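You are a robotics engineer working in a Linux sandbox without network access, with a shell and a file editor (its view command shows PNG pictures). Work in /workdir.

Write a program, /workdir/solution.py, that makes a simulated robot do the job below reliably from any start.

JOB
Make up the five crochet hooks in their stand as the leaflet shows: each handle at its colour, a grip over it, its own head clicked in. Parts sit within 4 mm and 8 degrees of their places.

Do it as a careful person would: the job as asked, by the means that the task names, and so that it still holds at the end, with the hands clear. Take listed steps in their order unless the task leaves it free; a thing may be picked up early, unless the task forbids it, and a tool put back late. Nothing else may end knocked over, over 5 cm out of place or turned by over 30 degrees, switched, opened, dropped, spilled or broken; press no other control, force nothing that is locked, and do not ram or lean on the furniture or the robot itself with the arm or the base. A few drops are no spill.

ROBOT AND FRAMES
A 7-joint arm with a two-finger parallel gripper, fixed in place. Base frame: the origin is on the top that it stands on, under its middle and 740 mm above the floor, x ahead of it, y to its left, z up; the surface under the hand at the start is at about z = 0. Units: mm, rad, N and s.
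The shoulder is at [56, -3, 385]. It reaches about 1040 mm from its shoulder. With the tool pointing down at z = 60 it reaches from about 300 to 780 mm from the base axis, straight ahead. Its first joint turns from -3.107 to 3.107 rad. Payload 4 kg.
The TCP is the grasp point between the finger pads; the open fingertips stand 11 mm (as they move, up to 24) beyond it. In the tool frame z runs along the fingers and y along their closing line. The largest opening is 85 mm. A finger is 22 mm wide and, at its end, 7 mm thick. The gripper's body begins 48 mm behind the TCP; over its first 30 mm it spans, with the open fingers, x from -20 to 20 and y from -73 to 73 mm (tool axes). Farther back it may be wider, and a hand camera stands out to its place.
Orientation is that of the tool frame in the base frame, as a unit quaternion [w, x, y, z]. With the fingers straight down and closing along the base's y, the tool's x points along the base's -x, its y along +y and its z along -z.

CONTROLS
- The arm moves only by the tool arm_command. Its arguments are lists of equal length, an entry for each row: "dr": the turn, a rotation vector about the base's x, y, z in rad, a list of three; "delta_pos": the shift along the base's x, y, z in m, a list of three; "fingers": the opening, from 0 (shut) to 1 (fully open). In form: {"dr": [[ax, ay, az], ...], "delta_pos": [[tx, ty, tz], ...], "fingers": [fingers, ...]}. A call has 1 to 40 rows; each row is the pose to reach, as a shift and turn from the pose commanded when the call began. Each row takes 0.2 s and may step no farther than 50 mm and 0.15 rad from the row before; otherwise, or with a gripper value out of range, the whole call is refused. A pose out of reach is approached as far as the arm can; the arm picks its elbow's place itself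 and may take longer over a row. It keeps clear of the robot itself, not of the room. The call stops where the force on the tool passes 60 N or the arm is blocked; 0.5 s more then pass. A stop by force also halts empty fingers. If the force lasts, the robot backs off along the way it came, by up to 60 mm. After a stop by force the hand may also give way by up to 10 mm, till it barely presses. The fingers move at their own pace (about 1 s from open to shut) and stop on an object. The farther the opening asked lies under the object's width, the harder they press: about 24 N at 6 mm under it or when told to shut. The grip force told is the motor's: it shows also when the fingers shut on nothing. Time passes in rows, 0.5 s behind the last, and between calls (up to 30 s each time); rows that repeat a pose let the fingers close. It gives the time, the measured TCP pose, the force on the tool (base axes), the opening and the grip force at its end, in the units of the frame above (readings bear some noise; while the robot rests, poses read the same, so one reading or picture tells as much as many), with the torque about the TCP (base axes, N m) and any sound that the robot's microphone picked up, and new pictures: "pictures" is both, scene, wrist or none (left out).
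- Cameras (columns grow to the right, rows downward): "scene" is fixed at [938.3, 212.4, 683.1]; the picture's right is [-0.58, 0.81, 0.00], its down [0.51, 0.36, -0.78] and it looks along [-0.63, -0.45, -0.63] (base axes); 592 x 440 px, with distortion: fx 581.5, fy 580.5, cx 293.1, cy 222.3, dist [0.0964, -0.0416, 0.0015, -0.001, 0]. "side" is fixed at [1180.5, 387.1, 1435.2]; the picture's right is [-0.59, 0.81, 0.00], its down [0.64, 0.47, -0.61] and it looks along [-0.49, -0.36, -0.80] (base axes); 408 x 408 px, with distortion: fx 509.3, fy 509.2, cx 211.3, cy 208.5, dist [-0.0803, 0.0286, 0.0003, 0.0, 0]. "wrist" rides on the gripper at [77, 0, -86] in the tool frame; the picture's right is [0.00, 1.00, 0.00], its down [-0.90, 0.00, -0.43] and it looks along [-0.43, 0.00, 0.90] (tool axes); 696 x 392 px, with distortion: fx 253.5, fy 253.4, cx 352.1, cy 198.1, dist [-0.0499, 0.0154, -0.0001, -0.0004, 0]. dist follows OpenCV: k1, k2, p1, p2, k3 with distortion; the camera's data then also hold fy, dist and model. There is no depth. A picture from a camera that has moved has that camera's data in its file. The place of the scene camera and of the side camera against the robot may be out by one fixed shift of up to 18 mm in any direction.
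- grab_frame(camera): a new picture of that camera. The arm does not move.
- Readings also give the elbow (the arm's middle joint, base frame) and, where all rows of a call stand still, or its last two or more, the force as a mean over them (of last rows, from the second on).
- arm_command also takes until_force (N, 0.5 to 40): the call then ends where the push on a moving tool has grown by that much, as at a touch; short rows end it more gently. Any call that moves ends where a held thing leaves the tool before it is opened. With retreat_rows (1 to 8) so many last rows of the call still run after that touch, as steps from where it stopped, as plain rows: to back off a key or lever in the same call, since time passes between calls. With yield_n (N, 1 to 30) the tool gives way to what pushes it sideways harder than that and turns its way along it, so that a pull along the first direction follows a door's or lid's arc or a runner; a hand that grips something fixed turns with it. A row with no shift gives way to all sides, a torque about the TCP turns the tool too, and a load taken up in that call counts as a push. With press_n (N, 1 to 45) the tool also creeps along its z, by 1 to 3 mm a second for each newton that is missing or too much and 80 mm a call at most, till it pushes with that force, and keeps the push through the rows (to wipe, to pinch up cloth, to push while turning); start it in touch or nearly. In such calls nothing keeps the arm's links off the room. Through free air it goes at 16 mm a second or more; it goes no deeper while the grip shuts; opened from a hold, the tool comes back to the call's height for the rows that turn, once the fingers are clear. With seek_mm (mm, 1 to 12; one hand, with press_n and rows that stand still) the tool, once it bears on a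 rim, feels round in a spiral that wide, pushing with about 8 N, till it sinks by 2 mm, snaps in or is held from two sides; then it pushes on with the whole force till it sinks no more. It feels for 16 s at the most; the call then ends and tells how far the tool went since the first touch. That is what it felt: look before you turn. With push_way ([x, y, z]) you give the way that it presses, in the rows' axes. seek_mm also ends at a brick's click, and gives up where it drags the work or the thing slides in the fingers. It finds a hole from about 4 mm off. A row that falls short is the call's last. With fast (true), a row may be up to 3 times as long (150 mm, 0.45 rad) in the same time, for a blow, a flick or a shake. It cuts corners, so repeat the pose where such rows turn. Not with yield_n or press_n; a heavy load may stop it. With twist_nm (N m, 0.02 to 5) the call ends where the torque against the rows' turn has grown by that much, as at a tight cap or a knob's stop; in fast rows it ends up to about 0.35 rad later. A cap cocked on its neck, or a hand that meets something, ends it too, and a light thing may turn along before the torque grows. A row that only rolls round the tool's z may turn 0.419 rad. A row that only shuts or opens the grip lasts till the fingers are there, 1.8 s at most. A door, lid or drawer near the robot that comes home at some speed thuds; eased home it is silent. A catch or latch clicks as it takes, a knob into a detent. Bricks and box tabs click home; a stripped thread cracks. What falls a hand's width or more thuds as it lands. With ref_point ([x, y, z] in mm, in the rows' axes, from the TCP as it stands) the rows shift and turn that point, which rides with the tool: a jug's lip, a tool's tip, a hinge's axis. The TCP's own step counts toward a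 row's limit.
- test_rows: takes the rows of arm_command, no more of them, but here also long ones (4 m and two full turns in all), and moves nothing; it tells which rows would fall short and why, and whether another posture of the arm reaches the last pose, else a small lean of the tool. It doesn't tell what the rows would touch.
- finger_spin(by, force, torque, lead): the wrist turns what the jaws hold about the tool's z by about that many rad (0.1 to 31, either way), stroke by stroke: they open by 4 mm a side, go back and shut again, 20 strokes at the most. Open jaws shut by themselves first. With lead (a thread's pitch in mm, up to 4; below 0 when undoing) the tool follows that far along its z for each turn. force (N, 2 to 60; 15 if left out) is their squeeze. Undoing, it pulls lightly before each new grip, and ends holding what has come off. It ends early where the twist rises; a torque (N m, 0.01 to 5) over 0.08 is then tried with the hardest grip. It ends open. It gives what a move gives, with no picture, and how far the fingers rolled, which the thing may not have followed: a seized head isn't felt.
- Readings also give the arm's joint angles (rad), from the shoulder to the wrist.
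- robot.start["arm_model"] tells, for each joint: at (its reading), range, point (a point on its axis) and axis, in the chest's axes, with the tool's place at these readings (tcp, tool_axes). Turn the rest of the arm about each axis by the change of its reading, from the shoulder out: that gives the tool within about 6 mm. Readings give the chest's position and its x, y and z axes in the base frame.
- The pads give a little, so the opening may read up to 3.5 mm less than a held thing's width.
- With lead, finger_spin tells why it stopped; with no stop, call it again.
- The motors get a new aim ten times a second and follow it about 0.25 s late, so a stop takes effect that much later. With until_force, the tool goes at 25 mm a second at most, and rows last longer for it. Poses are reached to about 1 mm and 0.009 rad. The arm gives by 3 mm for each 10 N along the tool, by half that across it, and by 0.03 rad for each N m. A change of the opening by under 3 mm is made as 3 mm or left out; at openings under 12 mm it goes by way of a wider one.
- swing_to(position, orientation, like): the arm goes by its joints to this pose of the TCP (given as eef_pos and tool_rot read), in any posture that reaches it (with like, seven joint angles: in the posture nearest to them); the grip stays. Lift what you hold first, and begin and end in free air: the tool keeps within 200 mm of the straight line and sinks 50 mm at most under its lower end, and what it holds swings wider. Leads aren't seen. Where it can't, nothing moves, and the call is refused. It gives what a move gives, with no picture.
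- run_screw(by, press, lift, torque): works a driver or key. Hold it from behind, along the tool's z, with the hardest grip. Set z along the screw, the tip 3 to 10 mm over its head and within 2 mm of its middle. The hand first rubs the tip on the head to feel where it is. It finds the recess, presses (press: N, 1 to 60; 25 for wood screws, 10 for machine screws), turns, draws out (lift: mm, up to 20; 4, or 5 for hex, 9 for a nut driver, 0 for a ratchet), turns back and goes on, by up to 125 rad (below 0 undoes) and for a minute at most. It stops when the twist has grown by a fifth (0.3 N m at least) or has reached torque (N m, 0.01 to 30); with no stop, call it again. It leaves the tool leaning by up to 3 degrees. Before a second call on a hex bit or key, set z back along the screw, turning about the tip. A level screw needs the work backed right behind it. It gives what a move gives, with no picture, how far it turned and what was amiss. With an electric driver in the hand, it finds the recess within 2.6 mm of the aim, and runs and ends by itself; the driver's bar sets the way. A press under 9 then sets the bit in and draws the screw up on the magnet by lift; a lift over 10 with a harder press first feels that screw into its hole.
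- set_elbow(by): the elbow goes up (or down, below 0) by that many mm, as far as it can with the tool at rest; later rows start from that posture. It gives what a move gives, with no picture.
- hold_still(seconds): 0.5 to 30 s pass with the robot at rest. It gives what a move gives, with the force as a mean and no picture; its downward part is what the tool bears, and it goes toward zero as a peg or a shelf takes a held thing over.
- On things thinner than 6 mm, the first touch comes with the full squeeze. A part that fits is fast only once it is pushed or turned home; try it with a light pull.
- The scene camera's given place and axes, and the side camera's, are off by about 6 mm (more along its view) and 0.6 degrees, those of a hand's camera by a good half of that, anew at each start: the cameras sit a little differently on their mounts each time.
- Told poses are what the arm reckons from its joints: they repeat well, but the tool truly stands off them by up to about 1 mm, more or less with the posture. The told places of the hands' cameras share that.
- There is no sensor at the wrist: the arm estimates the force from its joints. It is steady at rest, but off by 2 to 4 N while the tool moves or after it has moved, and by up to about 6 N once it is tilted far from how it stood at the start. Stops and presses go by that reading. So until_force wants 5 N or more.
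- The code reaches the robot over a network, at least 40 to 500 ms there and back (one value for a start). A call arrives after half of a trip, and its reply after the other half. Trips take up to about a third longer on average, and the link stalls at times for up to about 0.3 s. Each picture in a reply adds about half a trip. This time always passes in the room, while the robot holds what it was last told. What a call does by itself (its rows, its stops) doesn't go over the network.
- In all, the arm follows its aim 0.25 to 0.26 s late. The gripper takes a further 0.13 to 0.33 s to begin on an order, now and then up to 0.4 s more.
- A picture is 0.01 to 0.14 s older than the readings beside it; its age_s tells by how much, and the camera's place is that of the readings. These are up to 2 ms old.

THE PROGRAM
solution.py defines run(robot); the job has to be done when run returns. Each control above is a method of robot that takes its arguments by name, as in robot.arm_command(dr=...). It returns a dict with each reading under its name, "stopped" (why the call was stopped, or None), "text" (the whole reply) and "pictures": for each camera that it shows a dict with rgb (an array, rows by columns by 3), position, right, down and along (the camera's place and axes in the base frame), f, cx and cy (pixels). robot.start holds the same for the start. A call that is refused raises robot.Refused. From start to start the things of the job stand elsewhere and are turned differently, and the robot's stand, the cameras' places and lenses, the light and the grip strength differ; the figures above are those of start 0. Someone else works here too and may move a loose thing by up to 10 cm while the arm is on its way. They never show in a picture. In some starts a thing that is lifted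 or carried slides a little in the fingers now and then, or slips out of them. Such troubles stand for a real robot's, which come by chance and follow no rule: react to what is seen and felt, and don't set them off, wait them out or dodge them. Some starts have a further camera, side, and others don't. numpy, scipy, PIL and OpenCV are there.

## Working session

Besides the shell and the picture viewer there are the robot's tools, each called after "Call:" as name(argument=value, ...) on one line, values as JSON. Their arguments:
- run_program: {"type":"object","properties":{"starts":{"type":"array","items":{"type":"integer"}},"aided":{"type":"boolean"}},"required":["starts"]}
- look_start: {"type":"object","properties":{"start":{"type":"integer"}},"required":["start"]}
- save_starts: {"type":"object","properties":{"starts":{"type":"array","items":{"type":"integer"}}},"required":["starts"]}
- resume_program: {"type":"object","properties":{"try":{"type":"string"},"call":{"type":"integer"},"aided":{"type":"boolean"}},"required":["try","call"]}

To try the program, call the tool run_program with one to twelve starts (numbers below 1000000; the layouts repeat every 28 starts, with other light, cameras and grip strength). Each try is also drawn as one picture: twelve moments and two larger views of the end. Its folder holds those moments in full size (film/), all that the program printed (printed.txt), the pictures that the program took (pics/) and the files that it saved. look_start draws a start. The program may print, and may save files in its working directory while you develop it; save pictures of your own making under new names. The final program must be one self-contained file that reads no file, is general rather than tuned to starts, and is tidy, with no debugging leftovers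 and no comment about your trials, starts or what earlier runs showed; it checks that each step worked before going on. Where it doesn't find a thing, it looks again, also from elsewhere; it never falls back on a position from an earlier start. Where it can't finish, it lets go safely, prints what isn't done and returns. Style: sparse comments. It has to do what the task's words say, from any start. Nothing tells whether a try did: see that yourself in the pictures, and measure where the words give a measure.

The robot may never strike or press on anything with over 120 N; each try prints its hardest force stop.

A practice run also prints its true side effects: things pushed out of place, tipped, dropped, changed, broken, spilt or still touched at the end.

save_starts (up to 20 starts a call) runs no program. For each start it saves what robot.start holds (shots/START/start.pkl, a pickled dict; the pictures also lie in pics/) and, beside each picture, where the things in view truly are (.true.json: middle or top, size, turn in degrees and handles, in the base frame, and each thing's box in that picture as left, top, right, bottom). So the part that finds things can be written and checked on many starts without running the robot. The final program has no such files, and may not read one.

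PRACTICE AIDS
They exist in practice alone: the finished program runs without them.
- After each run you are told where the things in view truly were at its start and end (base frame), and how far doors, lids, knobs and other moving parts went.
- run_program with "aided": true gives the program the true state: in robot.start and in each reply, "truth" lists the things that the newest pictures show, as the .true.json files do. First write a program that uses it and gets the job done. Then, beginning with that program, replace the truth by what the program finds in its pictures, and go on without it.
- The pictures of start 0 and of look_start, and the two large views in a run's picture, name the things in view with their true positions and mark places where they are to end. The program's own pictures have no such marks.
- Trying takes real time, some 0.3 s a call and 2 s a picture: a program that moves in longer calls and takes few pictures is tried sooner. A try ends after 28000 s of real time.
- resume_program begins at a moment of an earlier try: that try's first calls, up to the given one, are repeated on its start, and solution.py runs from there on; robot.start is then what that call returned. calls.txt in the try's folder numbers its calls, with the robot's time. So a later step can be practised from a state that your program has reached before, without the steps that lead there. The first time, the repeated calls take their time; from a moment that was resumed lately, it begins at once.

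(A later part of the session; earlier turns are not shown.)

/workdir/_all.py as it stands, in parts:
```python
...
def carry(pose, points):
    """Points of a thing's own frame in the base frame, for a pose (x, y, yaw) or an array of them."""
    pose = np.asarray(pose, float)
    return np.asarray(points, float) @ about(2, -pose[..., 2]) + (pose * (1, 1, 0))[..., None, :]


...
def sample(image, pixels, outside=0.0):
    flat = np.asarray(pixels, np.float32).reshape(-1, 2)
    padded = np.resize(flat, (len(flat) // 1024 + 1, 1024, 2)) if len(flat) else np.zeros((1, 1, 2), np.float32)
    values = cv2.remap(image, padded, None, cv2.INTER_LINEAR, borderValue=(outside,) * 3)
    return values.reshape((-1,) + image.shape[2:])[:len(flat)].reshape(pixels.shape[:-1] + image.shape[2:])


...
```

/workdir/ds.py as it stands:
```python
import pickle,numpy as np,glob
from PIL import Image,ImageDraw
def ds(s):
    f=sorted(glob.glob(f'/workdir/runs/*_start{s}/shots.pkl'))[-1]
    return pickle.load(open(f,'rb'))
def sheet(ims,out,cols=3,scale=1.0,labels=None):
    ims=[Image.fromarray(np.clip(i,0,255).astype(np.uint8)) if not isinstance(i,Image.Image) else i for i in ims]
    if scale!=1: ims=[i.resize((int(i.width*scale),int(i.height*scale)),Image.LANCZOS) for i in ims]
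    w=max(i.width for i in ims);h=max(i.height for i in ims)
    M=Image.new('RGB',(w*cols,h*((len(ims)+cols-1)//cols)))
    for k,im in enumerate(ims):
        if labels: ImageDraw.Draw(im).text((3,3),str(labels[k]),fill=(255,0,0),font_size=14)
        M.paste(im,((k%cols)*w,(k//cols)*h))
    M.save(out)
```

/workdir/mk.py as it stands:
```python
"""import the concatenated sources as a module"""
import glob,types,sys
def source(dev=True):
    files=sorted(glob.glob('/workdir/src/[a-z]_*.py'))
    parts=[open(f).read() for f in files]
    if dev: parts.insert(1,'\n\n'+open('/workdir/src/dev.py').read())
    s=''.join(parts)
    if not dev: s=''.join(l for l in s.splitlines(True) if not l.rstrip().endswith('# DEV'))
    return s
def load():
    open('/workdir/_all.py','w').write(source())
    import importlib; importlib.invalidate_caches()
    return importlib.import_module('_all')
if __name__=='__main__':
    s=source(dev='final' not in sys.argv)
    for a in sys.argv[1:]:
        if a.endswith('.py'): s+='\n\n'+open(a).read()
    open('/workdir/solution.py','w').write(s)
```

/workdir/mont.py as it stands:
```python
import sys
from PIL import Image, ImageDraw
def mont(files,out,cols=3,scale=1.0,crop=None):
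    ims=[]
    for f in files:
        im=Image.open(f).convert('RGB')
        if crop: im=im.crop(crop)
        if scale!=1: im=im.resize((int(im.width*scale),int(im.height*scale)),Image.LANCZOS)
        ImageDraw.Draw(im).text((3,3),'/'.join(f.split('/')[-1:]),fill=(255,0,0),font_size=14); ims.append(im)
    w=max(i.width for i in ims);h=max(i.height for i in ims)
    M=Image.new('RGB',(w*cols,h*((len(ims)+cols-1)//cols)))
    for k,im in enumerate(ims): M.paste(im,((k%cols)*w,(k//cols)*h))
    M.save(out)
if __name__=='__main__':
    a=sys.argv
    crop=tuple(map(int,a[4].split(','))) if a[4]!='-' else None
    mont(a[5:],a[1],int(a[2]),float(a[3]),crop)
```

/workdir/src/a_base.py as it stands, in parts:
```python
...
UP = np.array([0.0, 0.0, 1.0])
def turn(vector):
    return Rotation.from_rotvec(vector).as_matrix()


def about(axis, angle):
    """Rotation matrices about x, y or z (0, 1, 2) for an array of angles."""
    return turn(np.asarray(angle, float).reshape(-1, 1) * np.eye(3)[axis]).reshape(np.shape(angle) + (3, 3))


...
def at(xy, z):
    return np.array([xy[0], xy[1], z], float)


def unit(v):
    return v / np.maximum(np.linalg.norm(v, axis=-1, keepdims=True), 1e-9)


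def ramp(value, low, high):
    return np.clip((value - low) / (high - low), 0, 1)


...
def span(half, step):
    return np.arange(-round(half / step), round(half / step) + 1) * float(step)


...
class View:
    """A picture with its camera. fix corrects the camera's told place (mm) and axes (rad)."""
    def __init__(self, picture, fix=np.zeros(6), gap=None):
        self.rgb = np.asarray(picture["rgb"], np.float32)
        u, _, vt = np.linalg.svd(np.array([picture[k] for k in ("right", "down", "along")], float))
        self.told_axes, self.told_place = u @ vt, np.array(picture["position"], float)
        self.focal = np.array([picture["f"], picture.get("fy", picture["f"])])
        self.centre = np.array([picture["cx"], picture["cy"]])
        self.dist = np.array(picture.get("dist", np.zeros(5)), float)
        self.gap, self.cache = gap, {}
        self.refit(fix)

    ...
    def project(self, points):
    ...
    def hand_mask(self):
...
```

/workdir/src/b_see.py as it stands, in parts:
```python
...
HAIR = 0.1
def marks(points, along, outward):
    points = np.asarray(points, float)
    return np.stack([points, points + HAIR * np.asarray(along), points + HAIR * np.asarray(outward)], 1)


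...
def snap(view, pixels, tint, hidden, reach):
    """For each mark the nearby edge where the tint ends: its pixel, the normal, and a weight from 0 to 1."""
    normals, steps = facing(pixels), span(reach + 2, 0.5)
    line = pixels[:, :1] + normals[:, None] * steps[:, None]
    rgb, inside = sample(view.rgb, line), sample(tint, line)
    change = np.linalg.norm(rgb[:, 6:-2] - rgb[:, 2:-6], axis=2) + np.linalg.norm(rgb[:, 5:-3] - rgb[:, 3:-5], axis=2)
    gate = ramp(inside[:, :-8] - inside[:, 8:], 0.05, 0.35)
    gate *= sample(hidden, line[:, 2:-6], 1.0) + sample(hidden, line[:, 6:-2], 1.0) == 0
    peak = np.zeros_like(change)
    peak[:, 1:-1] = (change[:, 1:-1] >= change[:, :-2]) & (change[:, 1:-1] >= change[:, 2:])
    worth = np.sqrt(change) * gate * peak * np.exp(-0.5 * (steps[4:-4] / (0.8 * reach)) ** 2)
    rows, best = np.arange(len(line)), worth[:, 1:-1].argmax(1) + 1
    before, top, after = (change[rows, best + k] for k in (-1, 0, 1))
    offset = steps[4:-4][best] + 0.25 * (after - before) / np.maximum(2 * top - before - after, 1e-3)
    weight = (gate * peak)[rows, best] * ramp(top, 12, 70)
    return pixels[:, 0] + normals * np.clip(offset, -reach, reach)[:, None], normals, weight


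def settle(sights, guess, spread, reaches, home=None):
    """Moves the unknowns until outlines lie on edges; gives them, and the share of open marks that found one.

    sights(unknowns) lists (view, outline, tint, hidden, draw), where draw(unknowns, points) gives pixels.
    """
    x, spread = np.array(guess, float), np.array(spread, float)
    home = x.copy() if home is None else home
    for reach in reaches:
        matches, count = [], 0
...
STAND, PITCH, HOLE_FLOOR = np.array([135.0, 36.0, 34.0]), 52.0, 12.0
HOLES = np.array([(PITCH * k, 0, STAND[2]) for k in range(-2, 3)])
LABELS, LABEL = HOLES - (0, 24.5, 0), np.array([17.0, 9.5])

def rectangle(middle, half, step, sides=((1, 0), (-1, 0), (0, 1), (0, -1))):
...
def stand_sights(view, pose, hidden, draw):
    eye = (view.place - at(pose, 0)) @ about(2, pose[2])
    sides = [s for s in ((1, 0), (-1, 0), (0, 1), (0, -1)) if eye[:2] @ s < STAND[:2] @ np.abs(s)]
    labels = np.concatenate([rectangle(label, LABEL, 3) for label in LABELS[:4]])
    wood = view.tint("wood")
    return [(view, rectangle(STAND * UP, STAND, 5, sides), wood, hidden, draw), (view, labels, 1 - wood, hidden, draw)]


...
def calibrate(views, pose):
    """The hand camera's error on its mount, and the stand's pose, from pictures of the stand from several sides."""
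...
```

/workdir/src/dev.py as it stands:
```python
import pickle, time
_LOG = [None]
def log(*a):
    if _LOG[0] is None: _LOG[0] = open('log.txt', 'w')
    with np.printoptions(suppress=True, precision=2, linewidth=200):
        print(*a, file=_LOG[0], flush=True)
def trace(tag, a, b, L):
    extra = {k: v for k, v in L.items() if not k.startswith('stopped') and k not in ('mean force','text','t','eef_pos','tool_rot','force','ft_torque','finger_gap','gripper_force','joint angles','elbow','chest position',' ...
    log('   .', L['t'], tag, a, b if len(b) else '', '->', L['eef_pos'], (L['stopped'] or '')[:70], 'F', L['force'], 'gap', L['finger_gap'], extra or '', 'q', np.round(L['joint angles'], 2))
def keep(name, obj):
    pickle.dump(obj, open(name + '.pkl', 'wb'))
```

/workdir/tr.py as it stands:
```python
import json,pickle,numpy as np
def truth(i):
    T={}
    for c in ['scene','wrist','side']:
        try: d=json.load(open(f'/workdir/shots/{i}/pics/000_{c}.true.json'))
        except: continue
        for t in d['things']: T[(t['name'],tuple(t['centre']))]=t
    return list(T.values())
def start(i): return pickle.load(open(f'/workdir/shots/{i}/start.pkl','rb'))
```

```bash
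cd /workdir && sed -i 's/LABELS, LABEL = HOLES - (0, 24.5, 0), np.array(\[17.0, 9.5\])/LABELS, LABEL = HOLES - (0, 24.0, 0), np.array([18.0, 9.0])/' src/b_see.py && python3 t4.py
```

```text
0 fix [ 0.71 -0.52 -2.71] [0.35 0.04 0.11] pose err [-0.12  0.31 -0.05] share 0.94 1.5s per-view sd [0.18 0.04]
     0,-1,0:-0.22 0,0,-1:-0.25 0,0,1:-0.26 0,1,0:0.03 1,-1,0:0.05 1,0,-1:-0.07 1,0,1:-0.08 1,1,0:-0.15 2:-0.28
3 fix [ 0.1  -1.48  1.79] [-0.03 -0.07 -0.12] pose err [-0.55 -0.14 -0.23] share 0.92 1.4s per-view sd [0.21 0.17]
     0,-1,0:-0.11 0,0,-1:-0.39 0,0,1:-0.20 0,1,0:0.02 1,-1,0:-0.08 1,0,-1:-0.19 1,0,1:-0.20 1,1,0:-0.12 2:-0.44
6 fix [ 2.15 -0.11  2.87] [-0.12 -0.23 -0.41] pose err [ 1.54 -1.05  0.39] share 0.95 1.6s per-view sd [0.12 0.12]
     0,-1,0:-0.10 0,0,-1:-0.34 0,0,1:-0.26 0,1,0:0.00 1,-1,0:-0.03 1,0,-1:-0.02 1,0,1:-0.06 1,1,0:-0.01 2:-0.42
10 fix [ 0.46  3.27 -3.94] [ 0.46 -0.13  0.12] pose err [0.64 0.11 0.4 ] share 0.86 1.0s per-view sd [0.14 0.11]
     0,-1,0:-0.16 0,0,-1:-0.28 0,0,1:-0.11 0,1,0:0.08 1,-1,0:0.02 1,0,-1:-0.03 1,0,1:-0.08 1,1,0:-0.10 2:-0.51
13 fix [-1.23 -1.54  0.43] [-0.03  0.12  0.22] pose err [ 0.62 -0.28 -0.39] share 0.91 1.0s per-view sd [0.05 0.16]
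     0,-1,0:-0.14 0,0,-1:-0.35 0,0,1:-0.16 0,1,0:0.03 1,-1,0:-0.23 1,0,-1:-0.21 1,0,1:-0.21 1,1,0:-0.28 2:-0.50
19 fix [-0.92  1.88  0.09] [ 0.06  0.01 -0.34] pose err [-0.22  0.02 -0.01] share 0.95 1.0s per-view sd [0.15 0.13]
     0,-1,0:-0.26 0,0,-1:-0.37 0,0,1:-0.23 0,1,0:-0.05 1,-1,0:-0.01 1,0,-1:-0.06 1,0,1:-0.07 1,1,0:-0.07 2:-0.36
20 fix [-0.53 -1.06 -3.77] [ 0.31 -0.02  0.02] pose err [0.36 0.36 0.01] share 0.70 0.9s per-view sd [0.17 0.11]
     0,-1,0:-0.22 0,0,-1:-0.33 0,0,1:-0.29 0,1,0:0.03 1,-1,0:-0.13 1,0,-1:-0.31 1,0,1:-0.28 1,1,0:-0.37 2:-0.62
21 fix [ 1.93  2.02 -3.09] [ 0.16 -0.06 -0.44] pose err [ 0.18 -0.72 -0.17] share 0.86 1.2s per-view sd [0.21 0.22]
     0,-1,0:0.04 0,0,-1:-0.22 0,0,1:-0.18 0,1,0:0.15 1,-1,0:-0.11 1,0,-1:-0.13 1,0,1:-0.06 1,1,0:-0.21 2:-0.38
22 fix [ 3.1  -2.63  7.11] [0.35 0.26 0.17] pose err [-0.27 -0.41 -0.03] share 0.96 1.0s per-view sd [0.13 0.08]
     0,-1,0:-0.25 0,0,-1:-0.29 0,0,1:-0.18 0,1,0:-0.00 1,-1,0:-0.06 1,0,-1:-0.11 1,0,1:-0.14 1,1,0:-0.22 2:-0.41
23 fix [ 2.72 -1.47  1.87] [-0.1   0.14  0.23] pose err [ 0.71 -0.12 -0.56] share 0.95 1.5s per-view sd [0.13 0.04]
     0,-1,0:-0.14 0,0,-1:-0.33 0,0,1:-0.20 0,1,0:0.04 1,-1,0:0.01 1,0,-1:-0.06 1,0,1:-0.11 1,1,0:-0.12 2:-0.37
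14 fix [ 1.31 -1.46  5.57] [-0.07 -0.28 -0.03] pose err [ 0.3   0.34 -0.02] share 0.92 1.5s per-view sd [0.15 0.1 ]
     0,-1,0:-0.10 0,0,-1:-0.38 0,0,1:-0.21 0,1,0:0.05 1,-1,0:-0.07 1,0,-1:-0.11 1,0,1:-0.17 1,1,0:-0.13 2:-0.42
8 fix [ 2.04 -3.44 -8.05] [ 0.41 -0.13 -0.06] pose err [ 0.03 -0.5   0.24] share 0.90 1.1s per-view sd [0.16 0.15]
     0,-1,0:-0.13 0,0,-1:-0.27 0,0,1:-0.23 0,1,0:-0.10 1,-1,0:-0.03 1,0,-1:-0.00 1,0,1:0.03 1,1,0:-0.01 2:-0.37
```

```bash
cd /workdir && cp src/b_see.py /tmp/b.bak && python3 - <<'E'
s=open('src/b_see.py').read()
s=s.replace("rgb, inside = sample(view.rgb, line), sample(tint, line)","rgb, inside = sample(255*(view.rgb/255)**2.2, line), sample(tint, line)")
open('src/b_see.py','w').write(s)
E
python3 t4.py | grep -v fix; cp /tmp/b.bak src/b_see.py
```

```text
     0,-1,0:-0.21 0,0,-1:-0.30 0,0,1:-0.42 0,1,0:0.05 1,-1,0:0.21 1,0,-1:0.07 1,0,1:0.07 1,1,0:0.06 2:0.19
     0,-1,0:-0.14 0,0,-1:-0.33 0,0,1:-0.32 0,1,0:-0.08 1,-1,0:0.11 1,0,-1:-0.01 1,0,1:-0.05 1,1,0:0.04 2:0.15
     0,-1,0:0.00 0,0,-1:-0.42 0,0,1:-0.31 0,1,0:-0.07 1,-1,0:0.11 1,0,-1:0.09 1,0,1:0.05 1,1,0:0.06 2:0.09
     0,-1,0:-0.17 0,0,-1:-0.36 0,0,1:-0.13 0,1,0:0.04 1,-1,0:0.20 1,0,-1:0.09 1,0,1:0.09 1,1,0:0.07 2:-0.08
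     0,-1,0:-0.10 0,0,-1:-0.28 0,0,1:-0.33 0,1,0:-0.17 1,-1,0:0.09 1,0,-1:0.03 1,0,1:0.01 1,1,0:0.11 2:0.12
     0,-1,0:-0.18 0,0,-1:-0.41 0,0,1:-0.36 0,1,0:-0.11 1,-1,0:0.12 1,0,-1:0.08 1,0,1:0.09 1,1,0:0.08 2:0.12
     0,-1,0:-0.22 0,0,-1:-0.34 0,0,1:-0.41 0,1,0:-0.03 1,-1,0:0.09 1,0,-1:-0.07 1,0,1:-0.06 1,1,0:0.04 2:0.13
     0,-1,0:-0.00 0,0,-1:-0.39 0,0,1:-0.26 0,1,0:0.03 1,-1,0:0.12 1,0,-1:0.04 1,0,1:0.08 1,1,0:0.10 2:0.16
     0,-1,0:-0.20 0,0,-1:-0.40 0,0,1:-0.37 0,1,0:-0.11 1,-1,0:0.17 1,0,-1:0.07 1,0,1:0.02 1,1,0:0.01 2:0.06
     0,-1,0:-0.08 0,0,-1:-0.40 0,0,1:-0.31 0,1,0:-0.00 1,-1,0:0.12 1,0,-1:0.09 1,0,1:0.03 1,1,0:0.06 2:0.16
     0,-1,0:-0.08 0,0,-1:-0.41 0,0,1:-0.33 0,1,0:0.02 1,-1,0:0.09 1,0,-1:0.02 1,0,1:0.00 1,1,0:0.09 2:0.06
     0,-1,0:-0.11 0,0,-1:-0.40 0,0,1:-0.27 0,1,0:-0.15 1,-1,0:0.13 1,0,-1:0.08 1,0,1:0.13 1,1,0:0.11 2:0.10
```

```bash
cd /workdir && python3 - <<'E'
s=open('src/b_see.py').read()
old=s[s.index("    rgb, inside = sample(view.rgb"):s.index("def settle")]
new='''    light, inside = sample(view.light, line), sample(tint, line)
    change = np.linalg.norm(light[:, 6:-2] - light[:, 2:-6] + light[:, 5:-3] - light[:, 3:-5], axis=2)
    contrast = np.linalg.norm(np.sqrt(light[:, 7:-1]) - np.sqrt(light[:, 1:-7]), axis=2)
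    gate = ramp(inside[:, :-8] - inside[:, 8:], 0.05, 0.35)
    gate *= sample(hidden, line[:, 2:-6], 1.0) + sample(hidden, line[:, 6:-2], 1.0) == 0
    gate[:, 1:-1] *= (change[:, 1:-1] >= change[:, :-2]) & (change[:, 1:-1] >= change[:, 2:])
    worth = np.sqrt(contrast) * gate * np.exp(-0.5 * (steps[4:-4] / (0.8 * reach)) ** 2)
    rows, best = np.arange(len(line)), worth[:, 1:-1].argmax(1) + 1
    before, top, after = (change[rows, best + k] for k in (-1, 0, 1))
    offset = steps[4:-4][best] + 0.25 * (after - before) / np.maximum(2 * top - before - after, 1e-6)
    weight = gate[rows, best] * ramp(contrast[rows, best], 0.02, 0.2)
    return pixels[:, 0] + normals * np.clip(offset, -reach, reach)[:, None], normals, weight


'''
s=s.replace(old,new)
s=s.replace("rectangle(STAND * UP, STAND, 5, sides)","rectangle(STAND * UP, STAND - 0.25, 5, sides)")
s+='''

# ---------------------------------------------------------------- the parts
# A profile lists (height over the foot, radius); bore is the radius of the opening in the top.

SHAPES = dict(
    handle=dict(profile=[(0, 7), (1, 8), (44, 8), (44, 6), (86, 6)], bore=4.0),
    grip=dict(profile=[(0, 10.25), (39, 10.25)], bore=6.5),
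    head=dict(profile=[(12, 8), (28, 8), (34, 1.5)], bore=0),
)


class Part:
    """A round part. Its frame has z along its axis; marks under the height `sunk` are hidden in what it stands in."""

    def __init__(self, kind, colour, foot, frame=np.eye(3), sunk=-1.0):
        self.kind, self.colour, self.foot, self.frame, self.sunk = kind, colour, np.array(foot, float), frame, sunk
        self.profile, self.bore = np.array(SHAPES[kind]["profile"], float), SHAPES[kind]["bore"]

    def point(self, height):
        return self.foot + self.frame[:, 2] * height

    def nudged(self, x, pivot):
        """The part shifted by x[:3] and turned by x[3:] about a point of its axis, all in its own axes."""
        frame = self.frame @ turn([x[3], x[4], 0])
        foot = self.point(pivot) + self.frame @ x[:3] - frame[:, 2] * pivot
        return Part(self.kind, self.colour, foot, frame, self.sunk)

    def placed(self, points):
        return points @ self.frame.T + self.foot

    def covers(self, points, eye):
        """Whether the lines of sight through points pass through the part; all in its own axes."""
        line = points[:, None] + unit(points - eye)[:, None] * (span(9.5, 0.1) * abs(span(9.5, 0.1)))[:, None]
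        radius = np.interp(line[..., 2], *self.profile.T, left=0, right=0) * (line[..., 2] > self.sunk)
        return (np.hypot(line[..., 0], line[..., 1]) < radius).any(1)

    def outline(self, view):
        """The marks of its silhouette in a picture, in its own axes."""
        eye = (view.place - self.foot) @ self.frame
        toward, found = np.arctan2(eye[1], eye[0]), []
        for (h0, r0), (h1, r1) in zip(self.profile, self.profile[1:]):
            if h1 - h0 > 2:
                slope, heights = (r1 - r0) / (h1 - h0), np.arange(h0 + 1, h1, 2.0)[:, None]
                touch = (r0 + slope * (eye[2] - h0)) / max(np.hypot(*eye[:2]), 1e-6)
                for side in (-1, 1) if abs(touch) < 1 else ():
                    out = about(2, toward + side * np.arccos(touch))[:, 0]
                    found.append(marks(out * (r0 + slope * (heights - h0)) + heights * UP, UP + slope * out, out))
        found = np.concatenate(found + [circle(h, r) for h, r in self.profile])
        found = found[found[:, 0, 2] > self.sunk + 0.5]
        return found[~self.covers(found[:, 2], eye)]

    def sights(self, view, hidden, draw):
        sights = [(view, self.outline(view), view.tint(self.colour), hidden, draw)]
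        top = self.profile[-1, 0]
        if self.bore and unit(view.place - self.point(top)) @ self.frame[:, 2] > 0.5:
            sights.append((view, circle(top, self.bore), view.tint("deep"), hidden, draw))
        return sights


def circle(height, radius):
    out = about(2, np.linspace(0, 2 * np.pi, int(3 * radius) + 6, endpoint=False))[..., 0]
    return marks(out * radius + height * UP, np.cross(UP, out), out)


def fit_part(part, views, masks, spread, pivot, reaches=(4, 3, 2, 2)):
    """The part moved onto its edges in the pictures, and the share of its outline that was found."""
    def drawer(view):
        return lambda x, points: view.project(part.nudged(x, pivot).placed(points))

    def sights(x):
        return [s for view, mask in zip(views, masks) for s in part.nudged(x, pivot).sights(view, mask, drawer(view))]

    x, share = settle(sights, np.zeros(5), spread, reaches)
    return part.nudged(x, pivot), share
'''
open('src/b_see.py','w').write(s)
s=open('src/a_base.py').read()
s=s.replace('''        self.rgb = np.asarray(picture["rgb"], np.float32)
''','''        self.rgb = np.asarray(picture["rgb"], np.float32)
        self.light = (self.rgb / 255) ** 2.2
''')
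open('src/a_base.py','w').write(s)
E
cat > t5.py <<'E'
import mk; M=mk.load(); from _all import *
from ds import *
import tr,time,pickle,sys
np.set_printoptions(suppress=True,precision=2,linewidth=200)
S=(0,3,6,10,13,19,20,21,22,23,14,8)
CAL={}
for s in S:
    d=ds(s); st=[t for t in d['truth'] if 'stand' in t['name']][0]; tp=np.r_[st['centre'][:2],np.radians(st['yaw'])]
    views=[View(sh['pic'],gap=sh['gap']) for sh in d['shots'] if sh['tag'] in('survey','calib')]
    CAL[s]=calibrate(views,tp); print(s,CAL[s][0][:3],np.degrees(CAL[s][0][3:]),CAL[s][2])
pickle.dump(CAL,open('cal.pkl','wb'))
E
python3 t5.py
cat >> ds.py <<'E'
def overlay(view,pts_list,centre,half=45,scale=5,gamma=1.0):
    import cv2
    cx,cy=np.round(centre).astype(int); x0,y0=cx-half,cy-half
    pad=cv2.copyMakeBorder(view.rgb,400,400,400,400,cv2.BORDER_CONSTANT)
    im=pad[max(y0+400,0):y0+400+2*half,max(x0+400,0):x0+400+2*half]
    if im.shape[:2]!=(2*half,2*half): im=np.zeros((2*half,2*half,3),np.float32)
    im=np.clip(cv2.resize(255*(im/255)**gamma,None,fx=scale,fy=scale,interpolation=cv2.INTER_CUBIC),0,255).astype(np.uint8)
    for px,col in pts_list:
        for p in np.reshape(px,(-1,2)):
            q=(p-(x0,y0)+0.5)*scale-0.5
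            if abs(q).max()<5000: cv2.circle(im,tuple(np.round(q*16).astype(int).tolist()),16,col,-1,cv2.LINE_AA,4)
    return im
E
cat > t6.py <<'E'
import mk; M=mk.load(); from _all import *
from ds import *
import tr,time,pickle,sys
np.set_printoptions(suppress=True,precision=2,linewidth=200)
CAL=pickle.load(open('cal.pkl','rb'))
kind=sys.argv[1]; ims=[]; res={}
for s in CAL:
    d=ds(s); views=[View(sh['pic'],CAL[s][0],gap=sh['gap']) for sh in d['shots'][:-1]]
    for t in d['truth']:
        if kind not in t['name'] or 'strip' in t['name']: continue
        col=t['name'].split()[0] if kind!='grip' else 'black'; z=t['foot_top_z'][0]
        part=Part(kind,col,at(t['centre'],z),sunk=22-z if kind!='grip' else -1)
        top=part.profile[-1,0]
        vs=[v for v in views if np.linalg.norm(v.place-part.point(top))<260 and sample(v.hand_mask(),v.project(part.point(top)[None]),1.0)[0]==0]
        if len(vs)<3: continue
        p,share=fit_part(part,vs,[v.hand_mask() for v in vs],(3,3,0.01,0.03,0.03),20)
        if s in (0,22): print(s,t['name'],len(vs),(p.foot-part.foot),np.degrees(p.frame[:2,2]),round(share,2))
        for v in vs:
            for k,(_,o,tint,hid,_) in enumerate(p.sights(v,v.hand_mask(),None)):
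                px=v.project(p.placed(o)); e,n,w=snap(v,px,tint,hid,2.5)
                off=np.sum((e-px[:,0])*n,1)
                dr=np.sum((px[:,2]-px[:,0])*n,1)/HAIR; dh=np.sum((v.project(p.placed(o[:,0]+HAIR*UP))-px[:,0])*n,1)/HAIR
                for m,a,b,c,ww in zip(o,off,dr,dh,w):
                    if ww>0.3:
                        side=abs(m[1,2]-m[0,2])>1e-6
                        res.setdefault((k,'side' if side else 'ring',round(m[0,2]//8*8) if side else round(m[0,2]),0 if side else round(np.hypot(*m[0,:2]),1)),[]).append((a,b,c))
        v=min(vs,key=lambda v:np.linalg.norm(v.place-p.point(top)))
        if len(ims)<12 and np.linalg.norm(v.place-p.point(top))<175:
            ims.append(overlay(v,[(v.project(p.placed(o[1][:,0])),(255,255,255)) for o in p.sights(v,0,0)],v.project(p.point(top*0.65)),40 if kind!='head' else 27,5 if kind!='head' else 7,0.7))
for k in sorted(res):
    a=np.array(res[k])
    if k[1]=='side': print(k,len(a),'dr %.2f'%np.median(a[:,0]/a[:,1]))
    else:
        x=least_squares(lambda x:np.r_[a[:,1:]@x-a[:,0],x*0.1],[0,0],loss='soft_l1',f_scale=0.3).x; print(k,len(a),'dr,dh',x)
sheet(ims,'v/a.png',4)
E
python3 t6.py handle
```

```text
0 [ 0.63 -0.49 -2.26] [0.32 0.02 0.12] 0.9403185018353266
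3 [ 0.01 -1.38  2.29] [-0.06 -0.09 -0.12] 0.9300003697103377
6 [ 2.11 -0.    3.28] [-0.16 -0.23 -0.42] 0.9448047138660041
10 [ 0.29  3.35 -3.39] [ 0.42 -0.16  0.1 ] 0.8501487072679739
13 [-1.21 -1.44  0.99] [-0.07  0.11  0.22] 0.9149060594045316
19 [-1.01  1.89  0.51] [ 0.04 -0.01 -0.33] 0.938562226971847
20 [-0.7  -1.04 -3.03] [ 0.28 -0.06  0.04] 0.7047648233614923
21 [ 1.81  2.21 -2.62] [ 0.11 -0.08 -0.44] 0.8701010681045702
22 [ 2.99 -2.54  7.5 ] [0.32 0.23 0.18] 0.9435452307920165
23 [ 2.63 -1.38  2.25] [-0.12  0.12  0.23] 0.9412492141487063
14 [ 1.26 -1.4   6.09] [-0.1  -0.29 -0.01] 0.9225926373281428
8 [ 1.95 -3.2  -7.61] [ 0.35 -0.14 -0.09] 0.8944194321971861
0 red hook handle 4 [-0.08  1.02  0.  ] [-0.38 -0.69] 0.56
0 blue hook handle 3 [ 0.45 -0.05  0.  ] [-0.2   0.04] 0.7
0 purple hook handle 3 [-0.02  0.25  0.  ] [ 0.26 -0.4 ] 0.69
0 yellow hook handle 3 [-1.38  0.49  0.  ] [ 1.1  -0.34] 0.64
22 green hook handle 4 [-0.65  0.04  0.  ] [ 0.36 -0.47] 0.67
22 blue hook handle 3 [ 0.74 -0.08  0.  ] [-0.52  0.67] 0.61
22 purple hook handle 4 [-0.09 -0.13  0.  ] [ 0.39 -0.04] 0.6
22 yellow hook handle 3 [-0.23  0.72  0.  ] [ 0.39 -0.58] 0.67
(0, 'ring', 44, np.float64(8.0)) 724 dr,dh [-0.08  1.46]
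(0, 'ring', 86, np.float64(6.0)) 946 dr,dh [-0.4  -0.94]
(0, 'side', 16, 0) 488 dr 0.01
(0, 'side', 24, 0) 669 dr -0.03
(0, 'side', 32, 0) 681 dr -0.04
(0, 'side', 40, 0) 331 dr -0.12
(0, 'side', 48, 0) 211 dr -0.10
(0, 'side', 56, 0) 459 dr -0.26
(0, 'side', 64, 0) 534 dr -0.36
(0, 'side', 72, 0) 608 dr -0.35
(0, 'side', 80, 0) 459 dr -0.39
(1, 'ring', 86, np.float64(4.0)) 961 dr,dh [-0.21  0.14]
```

View /workdir/v/a.png

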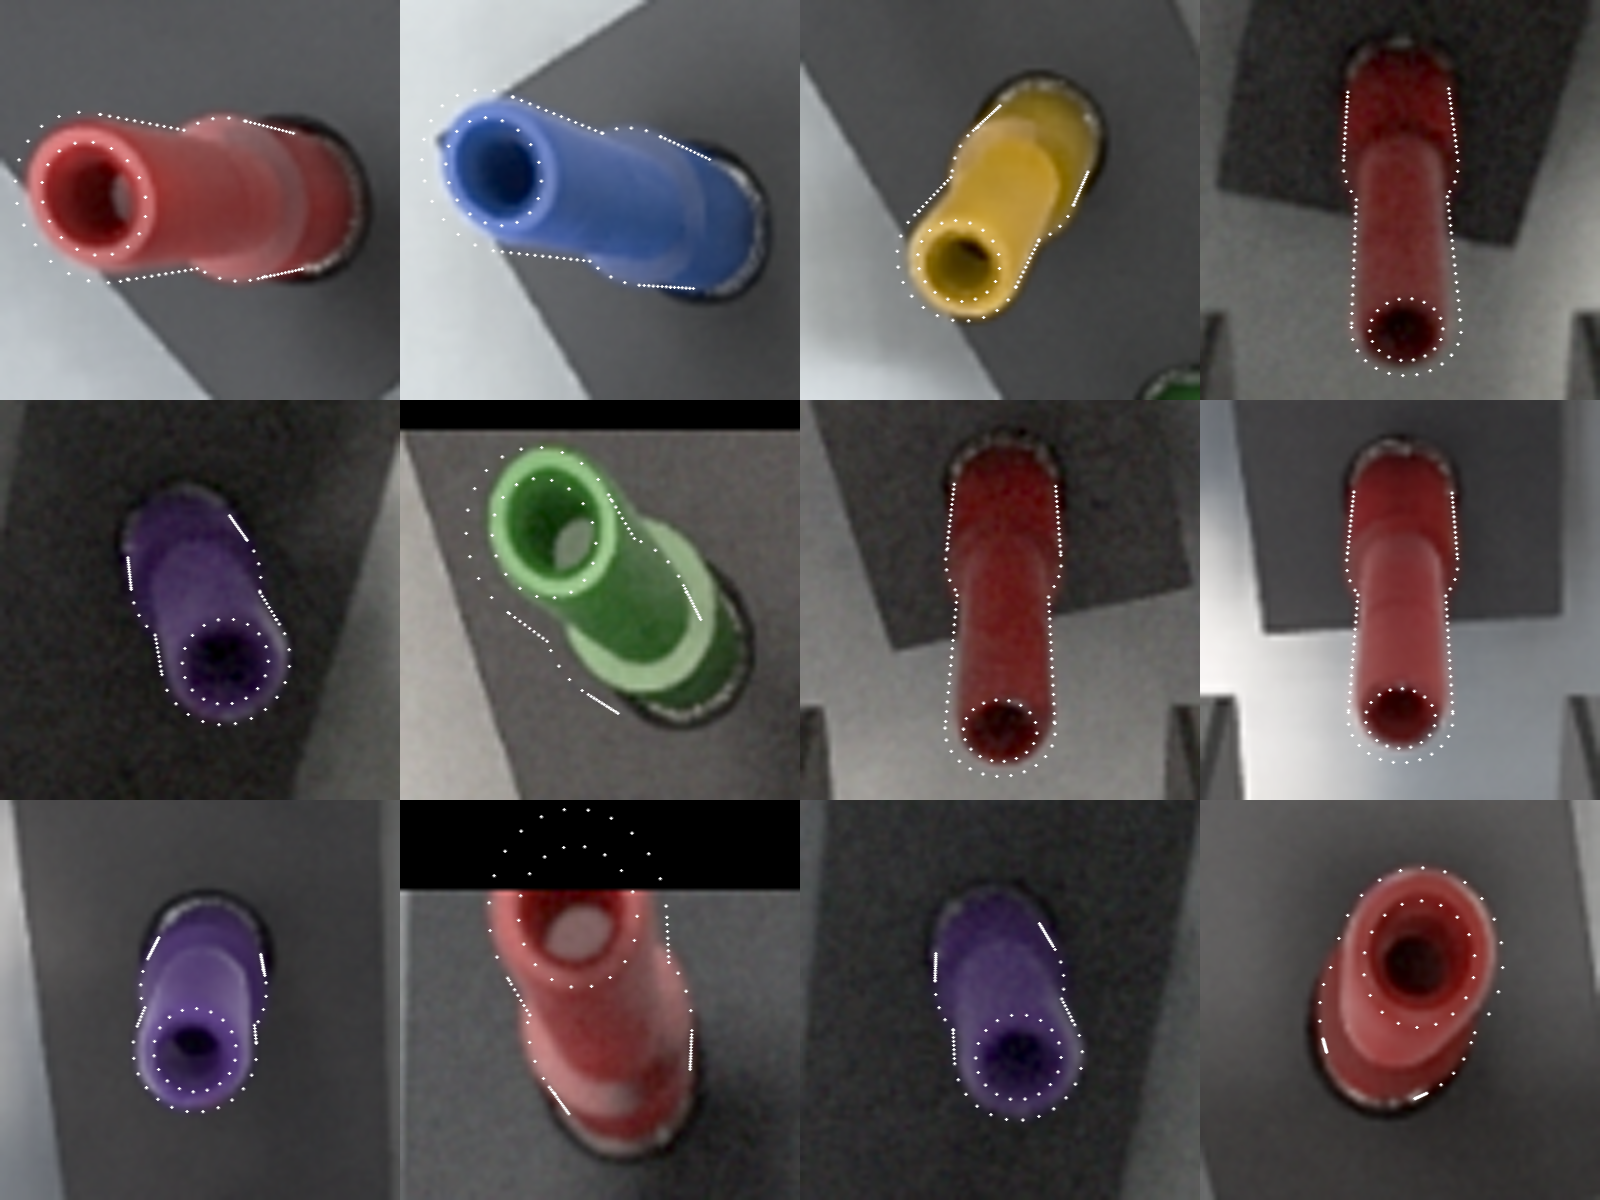

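```bash
cd /workdir && sed -i 's/handle=dict(profile=.*/handle=dict(profile=[(0, 7), (1, 8), (46, 8), (46, 5.9), (86, 5.3)], bore=3.7),/' src/b_see.py && python3 t6.py handle; cp v/a.png v/c.png;  python3 t6.py grip; cp v/a.png v/b.png; python3 t6.py head; python3 mont.py v/d.png 2 0.55 - v/b.png v/a.png
```

```text
0 red hook handle 4 [-0.26  0.73  0.  ] [-0.18 -0.46] 0.76
0 blue hook handle 3 [ 0.34 -0.05  0.  ] [-0.15 -0.28] 0.88
0 purple hook handle 3 [ 0.18  0.02 -0.  ] [-0.03 -0.06] 0.81
0 yellow hook handle 3 [-0.63  0.02  0.  ] [ 0.21 -0.1 ] 0.82
22 green hook handle 4 [-0.57 -0.15 -0.  ] [ 0.   -0.22] 0.79
22 blue hook handle 3 [ 0.67 -0.03  0.  ] [-0.23  0.26] 0.78
22 purple hook handle 4 [ 0.18 -0.09  0.  ] [-0.21 -0.28] 0.69
22 yellow hook handle 3 [-0.11  0.39 -0.  ] [ 0.08 -0.  ] 0.9
(0, 'ring', 46, np.float64(8.0)) 774 dr,dh [-0.09 -0.06]
(0, 'ring', 86, np.float64(5.3)) 1109 dr,dh [-0.09 -0.71]
(0, 'side', 16, 0) 481 dr 0.01
(0, 'side', 24, 0) 674 dr -0.03
(0, 'side', 32, 0) 683 dr -0.05
(0, 'side', 40, 0) 491 dr -0.10
(0, 'side', 48, 0) 114 dr -0.18
(0, 'side', 56, 0) 437 dr -0.06
(0, 'side', 64, 0) 527 dr -0.03
(0, 'side', 72, 0) 614 dr 0.08
(0, 'side', 80, 0) 490 dr 0.09
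(1, 'ring', 86, np.float64(3.7)) 954 dr,dh [-0.02  0.26]
22 rubber grip 3 [ 0.41 -0.17  0.  ] [-0.51  0.28] 0.92
(0, 'ring', 0, np.float64(10.2)) 132 dr,dh [0.35 0.99]
(0, 'ring', 0, np.float64(10.3)) 27 dr,dh [0.21 0.66]
(0, 'ring', 39, np.float64(10.2)) 153 dr,dh [ 0.44 -0.63]
(0, 'ring', 39, np.float64(10.3)) 38 dr,dh [ 0.37 -0.51]
(0, 'side', 0, 0) 72 dr 0.59
(0, 'side', 8, 0) 72 dr 0.58
(0, 'side', 16, 0) 72 dr 0.56
(0, 'side', 24, 0) 72 dr 0.55
(0, 'side', 32, 0) 54 dr 0.59
(1, 'ring', 39, np.float64(6.5)) 221 dr,dh [-0.15 -0.35]
22 red hook head 3 [-0.15 -0.72  0.  ] [ 0.08 -0.13] 0.76
(0, 'ring', 28, np.float64(8.0)) 539 dr,dh [-0.19 -0.1 ]
(0, 'side', 8, 0) 96 dr -0.26
(0, 'side', 16, 0) 203 dr -0.38
(0, 'side', 24, 0) 121 dr -0.21Traceback (most recent call last):
  File "/workdir/t6.py", line 35, in <module>
    sheet(ims,'v/a.png',4)
    ~~~~~^^^^^^^^^^^^^^^^^
  File "/workdir/ds.py", line 9, in sheet
    w=max(i.width for i in ims);h=max(i.height for i in ims)
ValueError: max() iterable argument is empty
```

View /workdir/v/d.png

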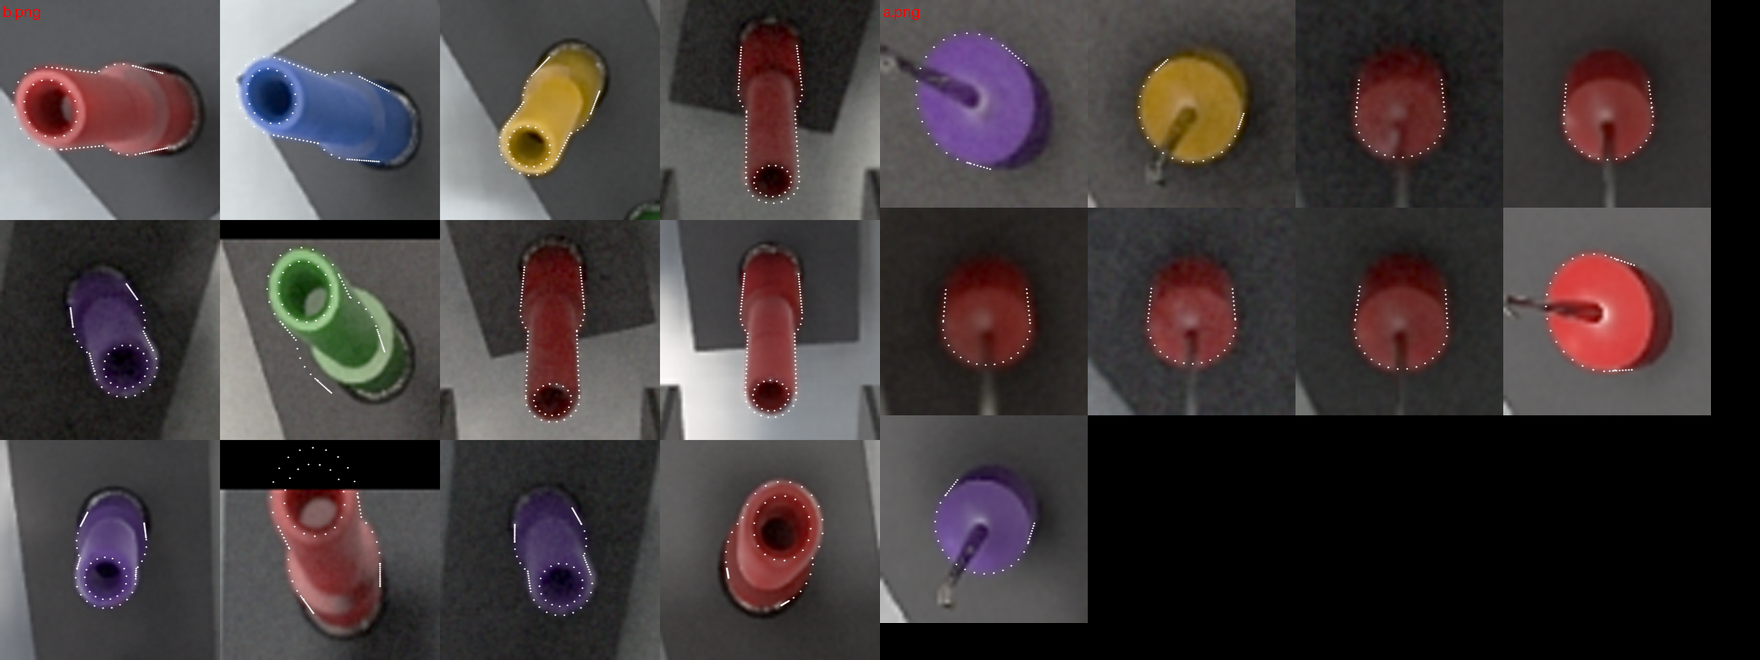

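```bash
cd /workdir && python3 - <<'E'
s=open('src/b_see.py').read()
a=s.index("    handle=dict("); b=s.index(")\n\n\nclass Part")
s=s[:a]+'''    handle=dict(profile=[(0, 7), (1, 8), (45.5, 8), (46, 7.5), (46, 5.5), (85.3, 5.5), (86, 4.9)], bore=3.75),
    grip=dict(profile=[(0, 10.1), (0.8, 10.8), (38.2, 10.8), (39, 10.1)], bore=6.3),
    head=dict(profile=[(12, 7.8), (28, 7.8), (33, 1.5)], bore=0),
'''+s[b:]
open('src/b_see.py','w').write(s)
s=open('t6.py').read()
s=s.replace("sunk=22-z if kind!='grip' else -1","sunk=16 if kind=='handle' else -1").replace("<260","<(330 if kind=='grip' else 260)").replace("<175","<(215 if kind=='grip' else 175)").replace("if s in (0,22)","if 0").replace("round(np.hypot(*m[0,:2]),1)","float(round(np.hypot(*m[0,:2])+.001,1))").replace("40 if kind!='head' else 27,5 if kind!='head' else 7","40 if kind=='handle' else 27,5 if kind=='handle' else 7")
open('t6.py','w').write(s)
E
python3 t6.py handle; python3 t6.py head; python3 t6.py grip; python3 mont.py v/d.png 1 0.7 - v/a.png
```

```text
(0, 'ring', 46, 7.5) 5 dr,dh [-0.64  1.17]
(0, 'ring', 46, 8.0) 784 dr,dh [-0.09  0.35]
(0, 'ring', 85, 5.5) 1141 dr,dh [-0.15 -0.44]
(0, 'ring', 86, 4.9) 139 dr,dh [-0.01 -0.2 ]
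(0, 'side', 16, 0) 483 dr 0.01
(0, 'side', 24, 0) 674 dr -0.03
(0, 'side', 32, 0) 683 dr -0.06
(0, 'side', 40, 0) 491 dr -0.10
(0, 'side', 48, 0) 97 dr 0.06
(0, 'side', 56, 0) 420 dr 0.11
(0, 'side', 64, 0) 518 dr 0.03
(0, 'side', 72, 0) 596 dr 0.03
(0, 'side', 80, 0) 472 dr -0.04
(1, 'ring', 86, 3.8) 961 dr,dh [-0.07  0.22]
(0, 'ring', 12, 7.8) 309 dr,dh [-0.04 -0.24]
(0, 'ring', 28, 7.8) 502 dr,dh [ 0.   -0.36]
(0, 'side', 8, 0) 97 dr -0.06
(0, 'side', 16, 0) 206 dr -0.16
(0, 'side', 24, 0) 117 dr 0.00
(0, 'ring', 0, 10.1) 257 dr,dh [0.62 0.76]
(0, 'ring', 1, 10.8) 2177 dr,dh [-0.04  0.19]
(0, 'ring', 38, 10.8) 2178 dr,dh [-0.09 -0.02]
(0, 'ring', 39, 10.1) 665 dr,dh [-0.68  0.93]
(0, 'side', 0, 0) 899 dr 0.06
(0, 'side', 8, 0) 913 dr 0.02
(0, 'side', 16, 0) 920 dr -0.00
(0, 'side', 24, 0) 913 dr -0.00
(0, 'side', 32, 0) 678 dr 0.02
(1, 'ring', 39, 6.3) 2518 dr,dh [-0.02 -0.22]
```

View /workdir/v/d.png

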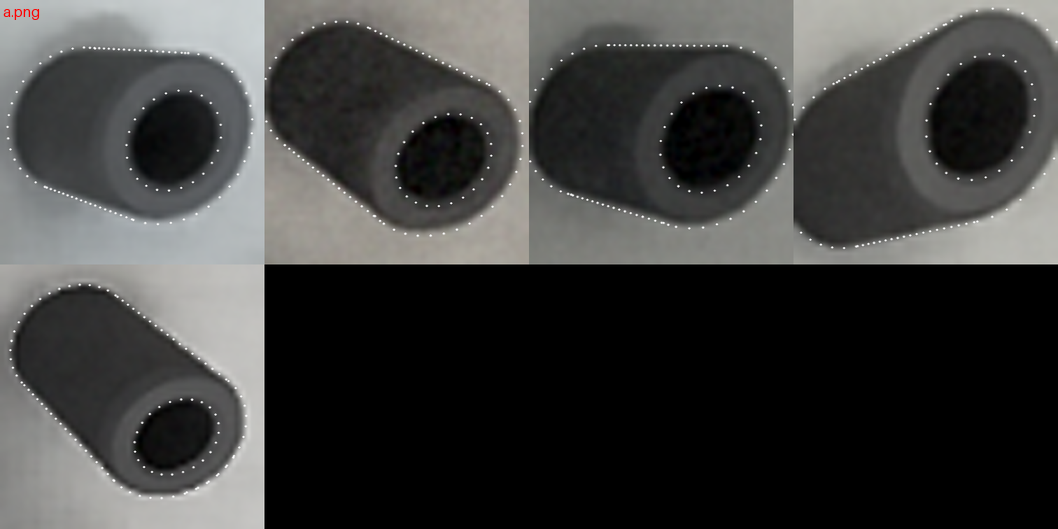

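```bash
cd /workdir
cat > t7.py <<'E'
import mk; M=mk.load(); from _all import *
from ds import *
import tr,time,pickle,sys
CAL=pickle.load(open('cal.pkl','rb'))
d=ds(10); yaw=np.radians(-85); c=np.array([473,455.])
back=np.array([-np.sin(yaw),np.cos(yaw)]); 
pose=np.r_[c-back*193/2,yaw]; print(pose)
U,Sx=np.meshgrid(np.arange(-240,240,1.),np.arange(320,-30,-1.))
P=np.stack([U,Sx*np.sin(np.radians(30)),Sx*np.cos(np.radians(30))],-1)
ims=[]
for v in [View(d['start']['pictures']['scene'])]+[View(d['shots'][k]['pic'],CAL[10][0]) for k in (0,2,3,4,5)]:
    ims.append(sample(v.rgb,v.project(carry(pose,P.reshape(-1,3)).reshape(P.shape))))
sheet(ims,'v/a.png',3)
E
python3 t7.py
```

```text
[376.86721163 446.58947082  -1.48352986]
```

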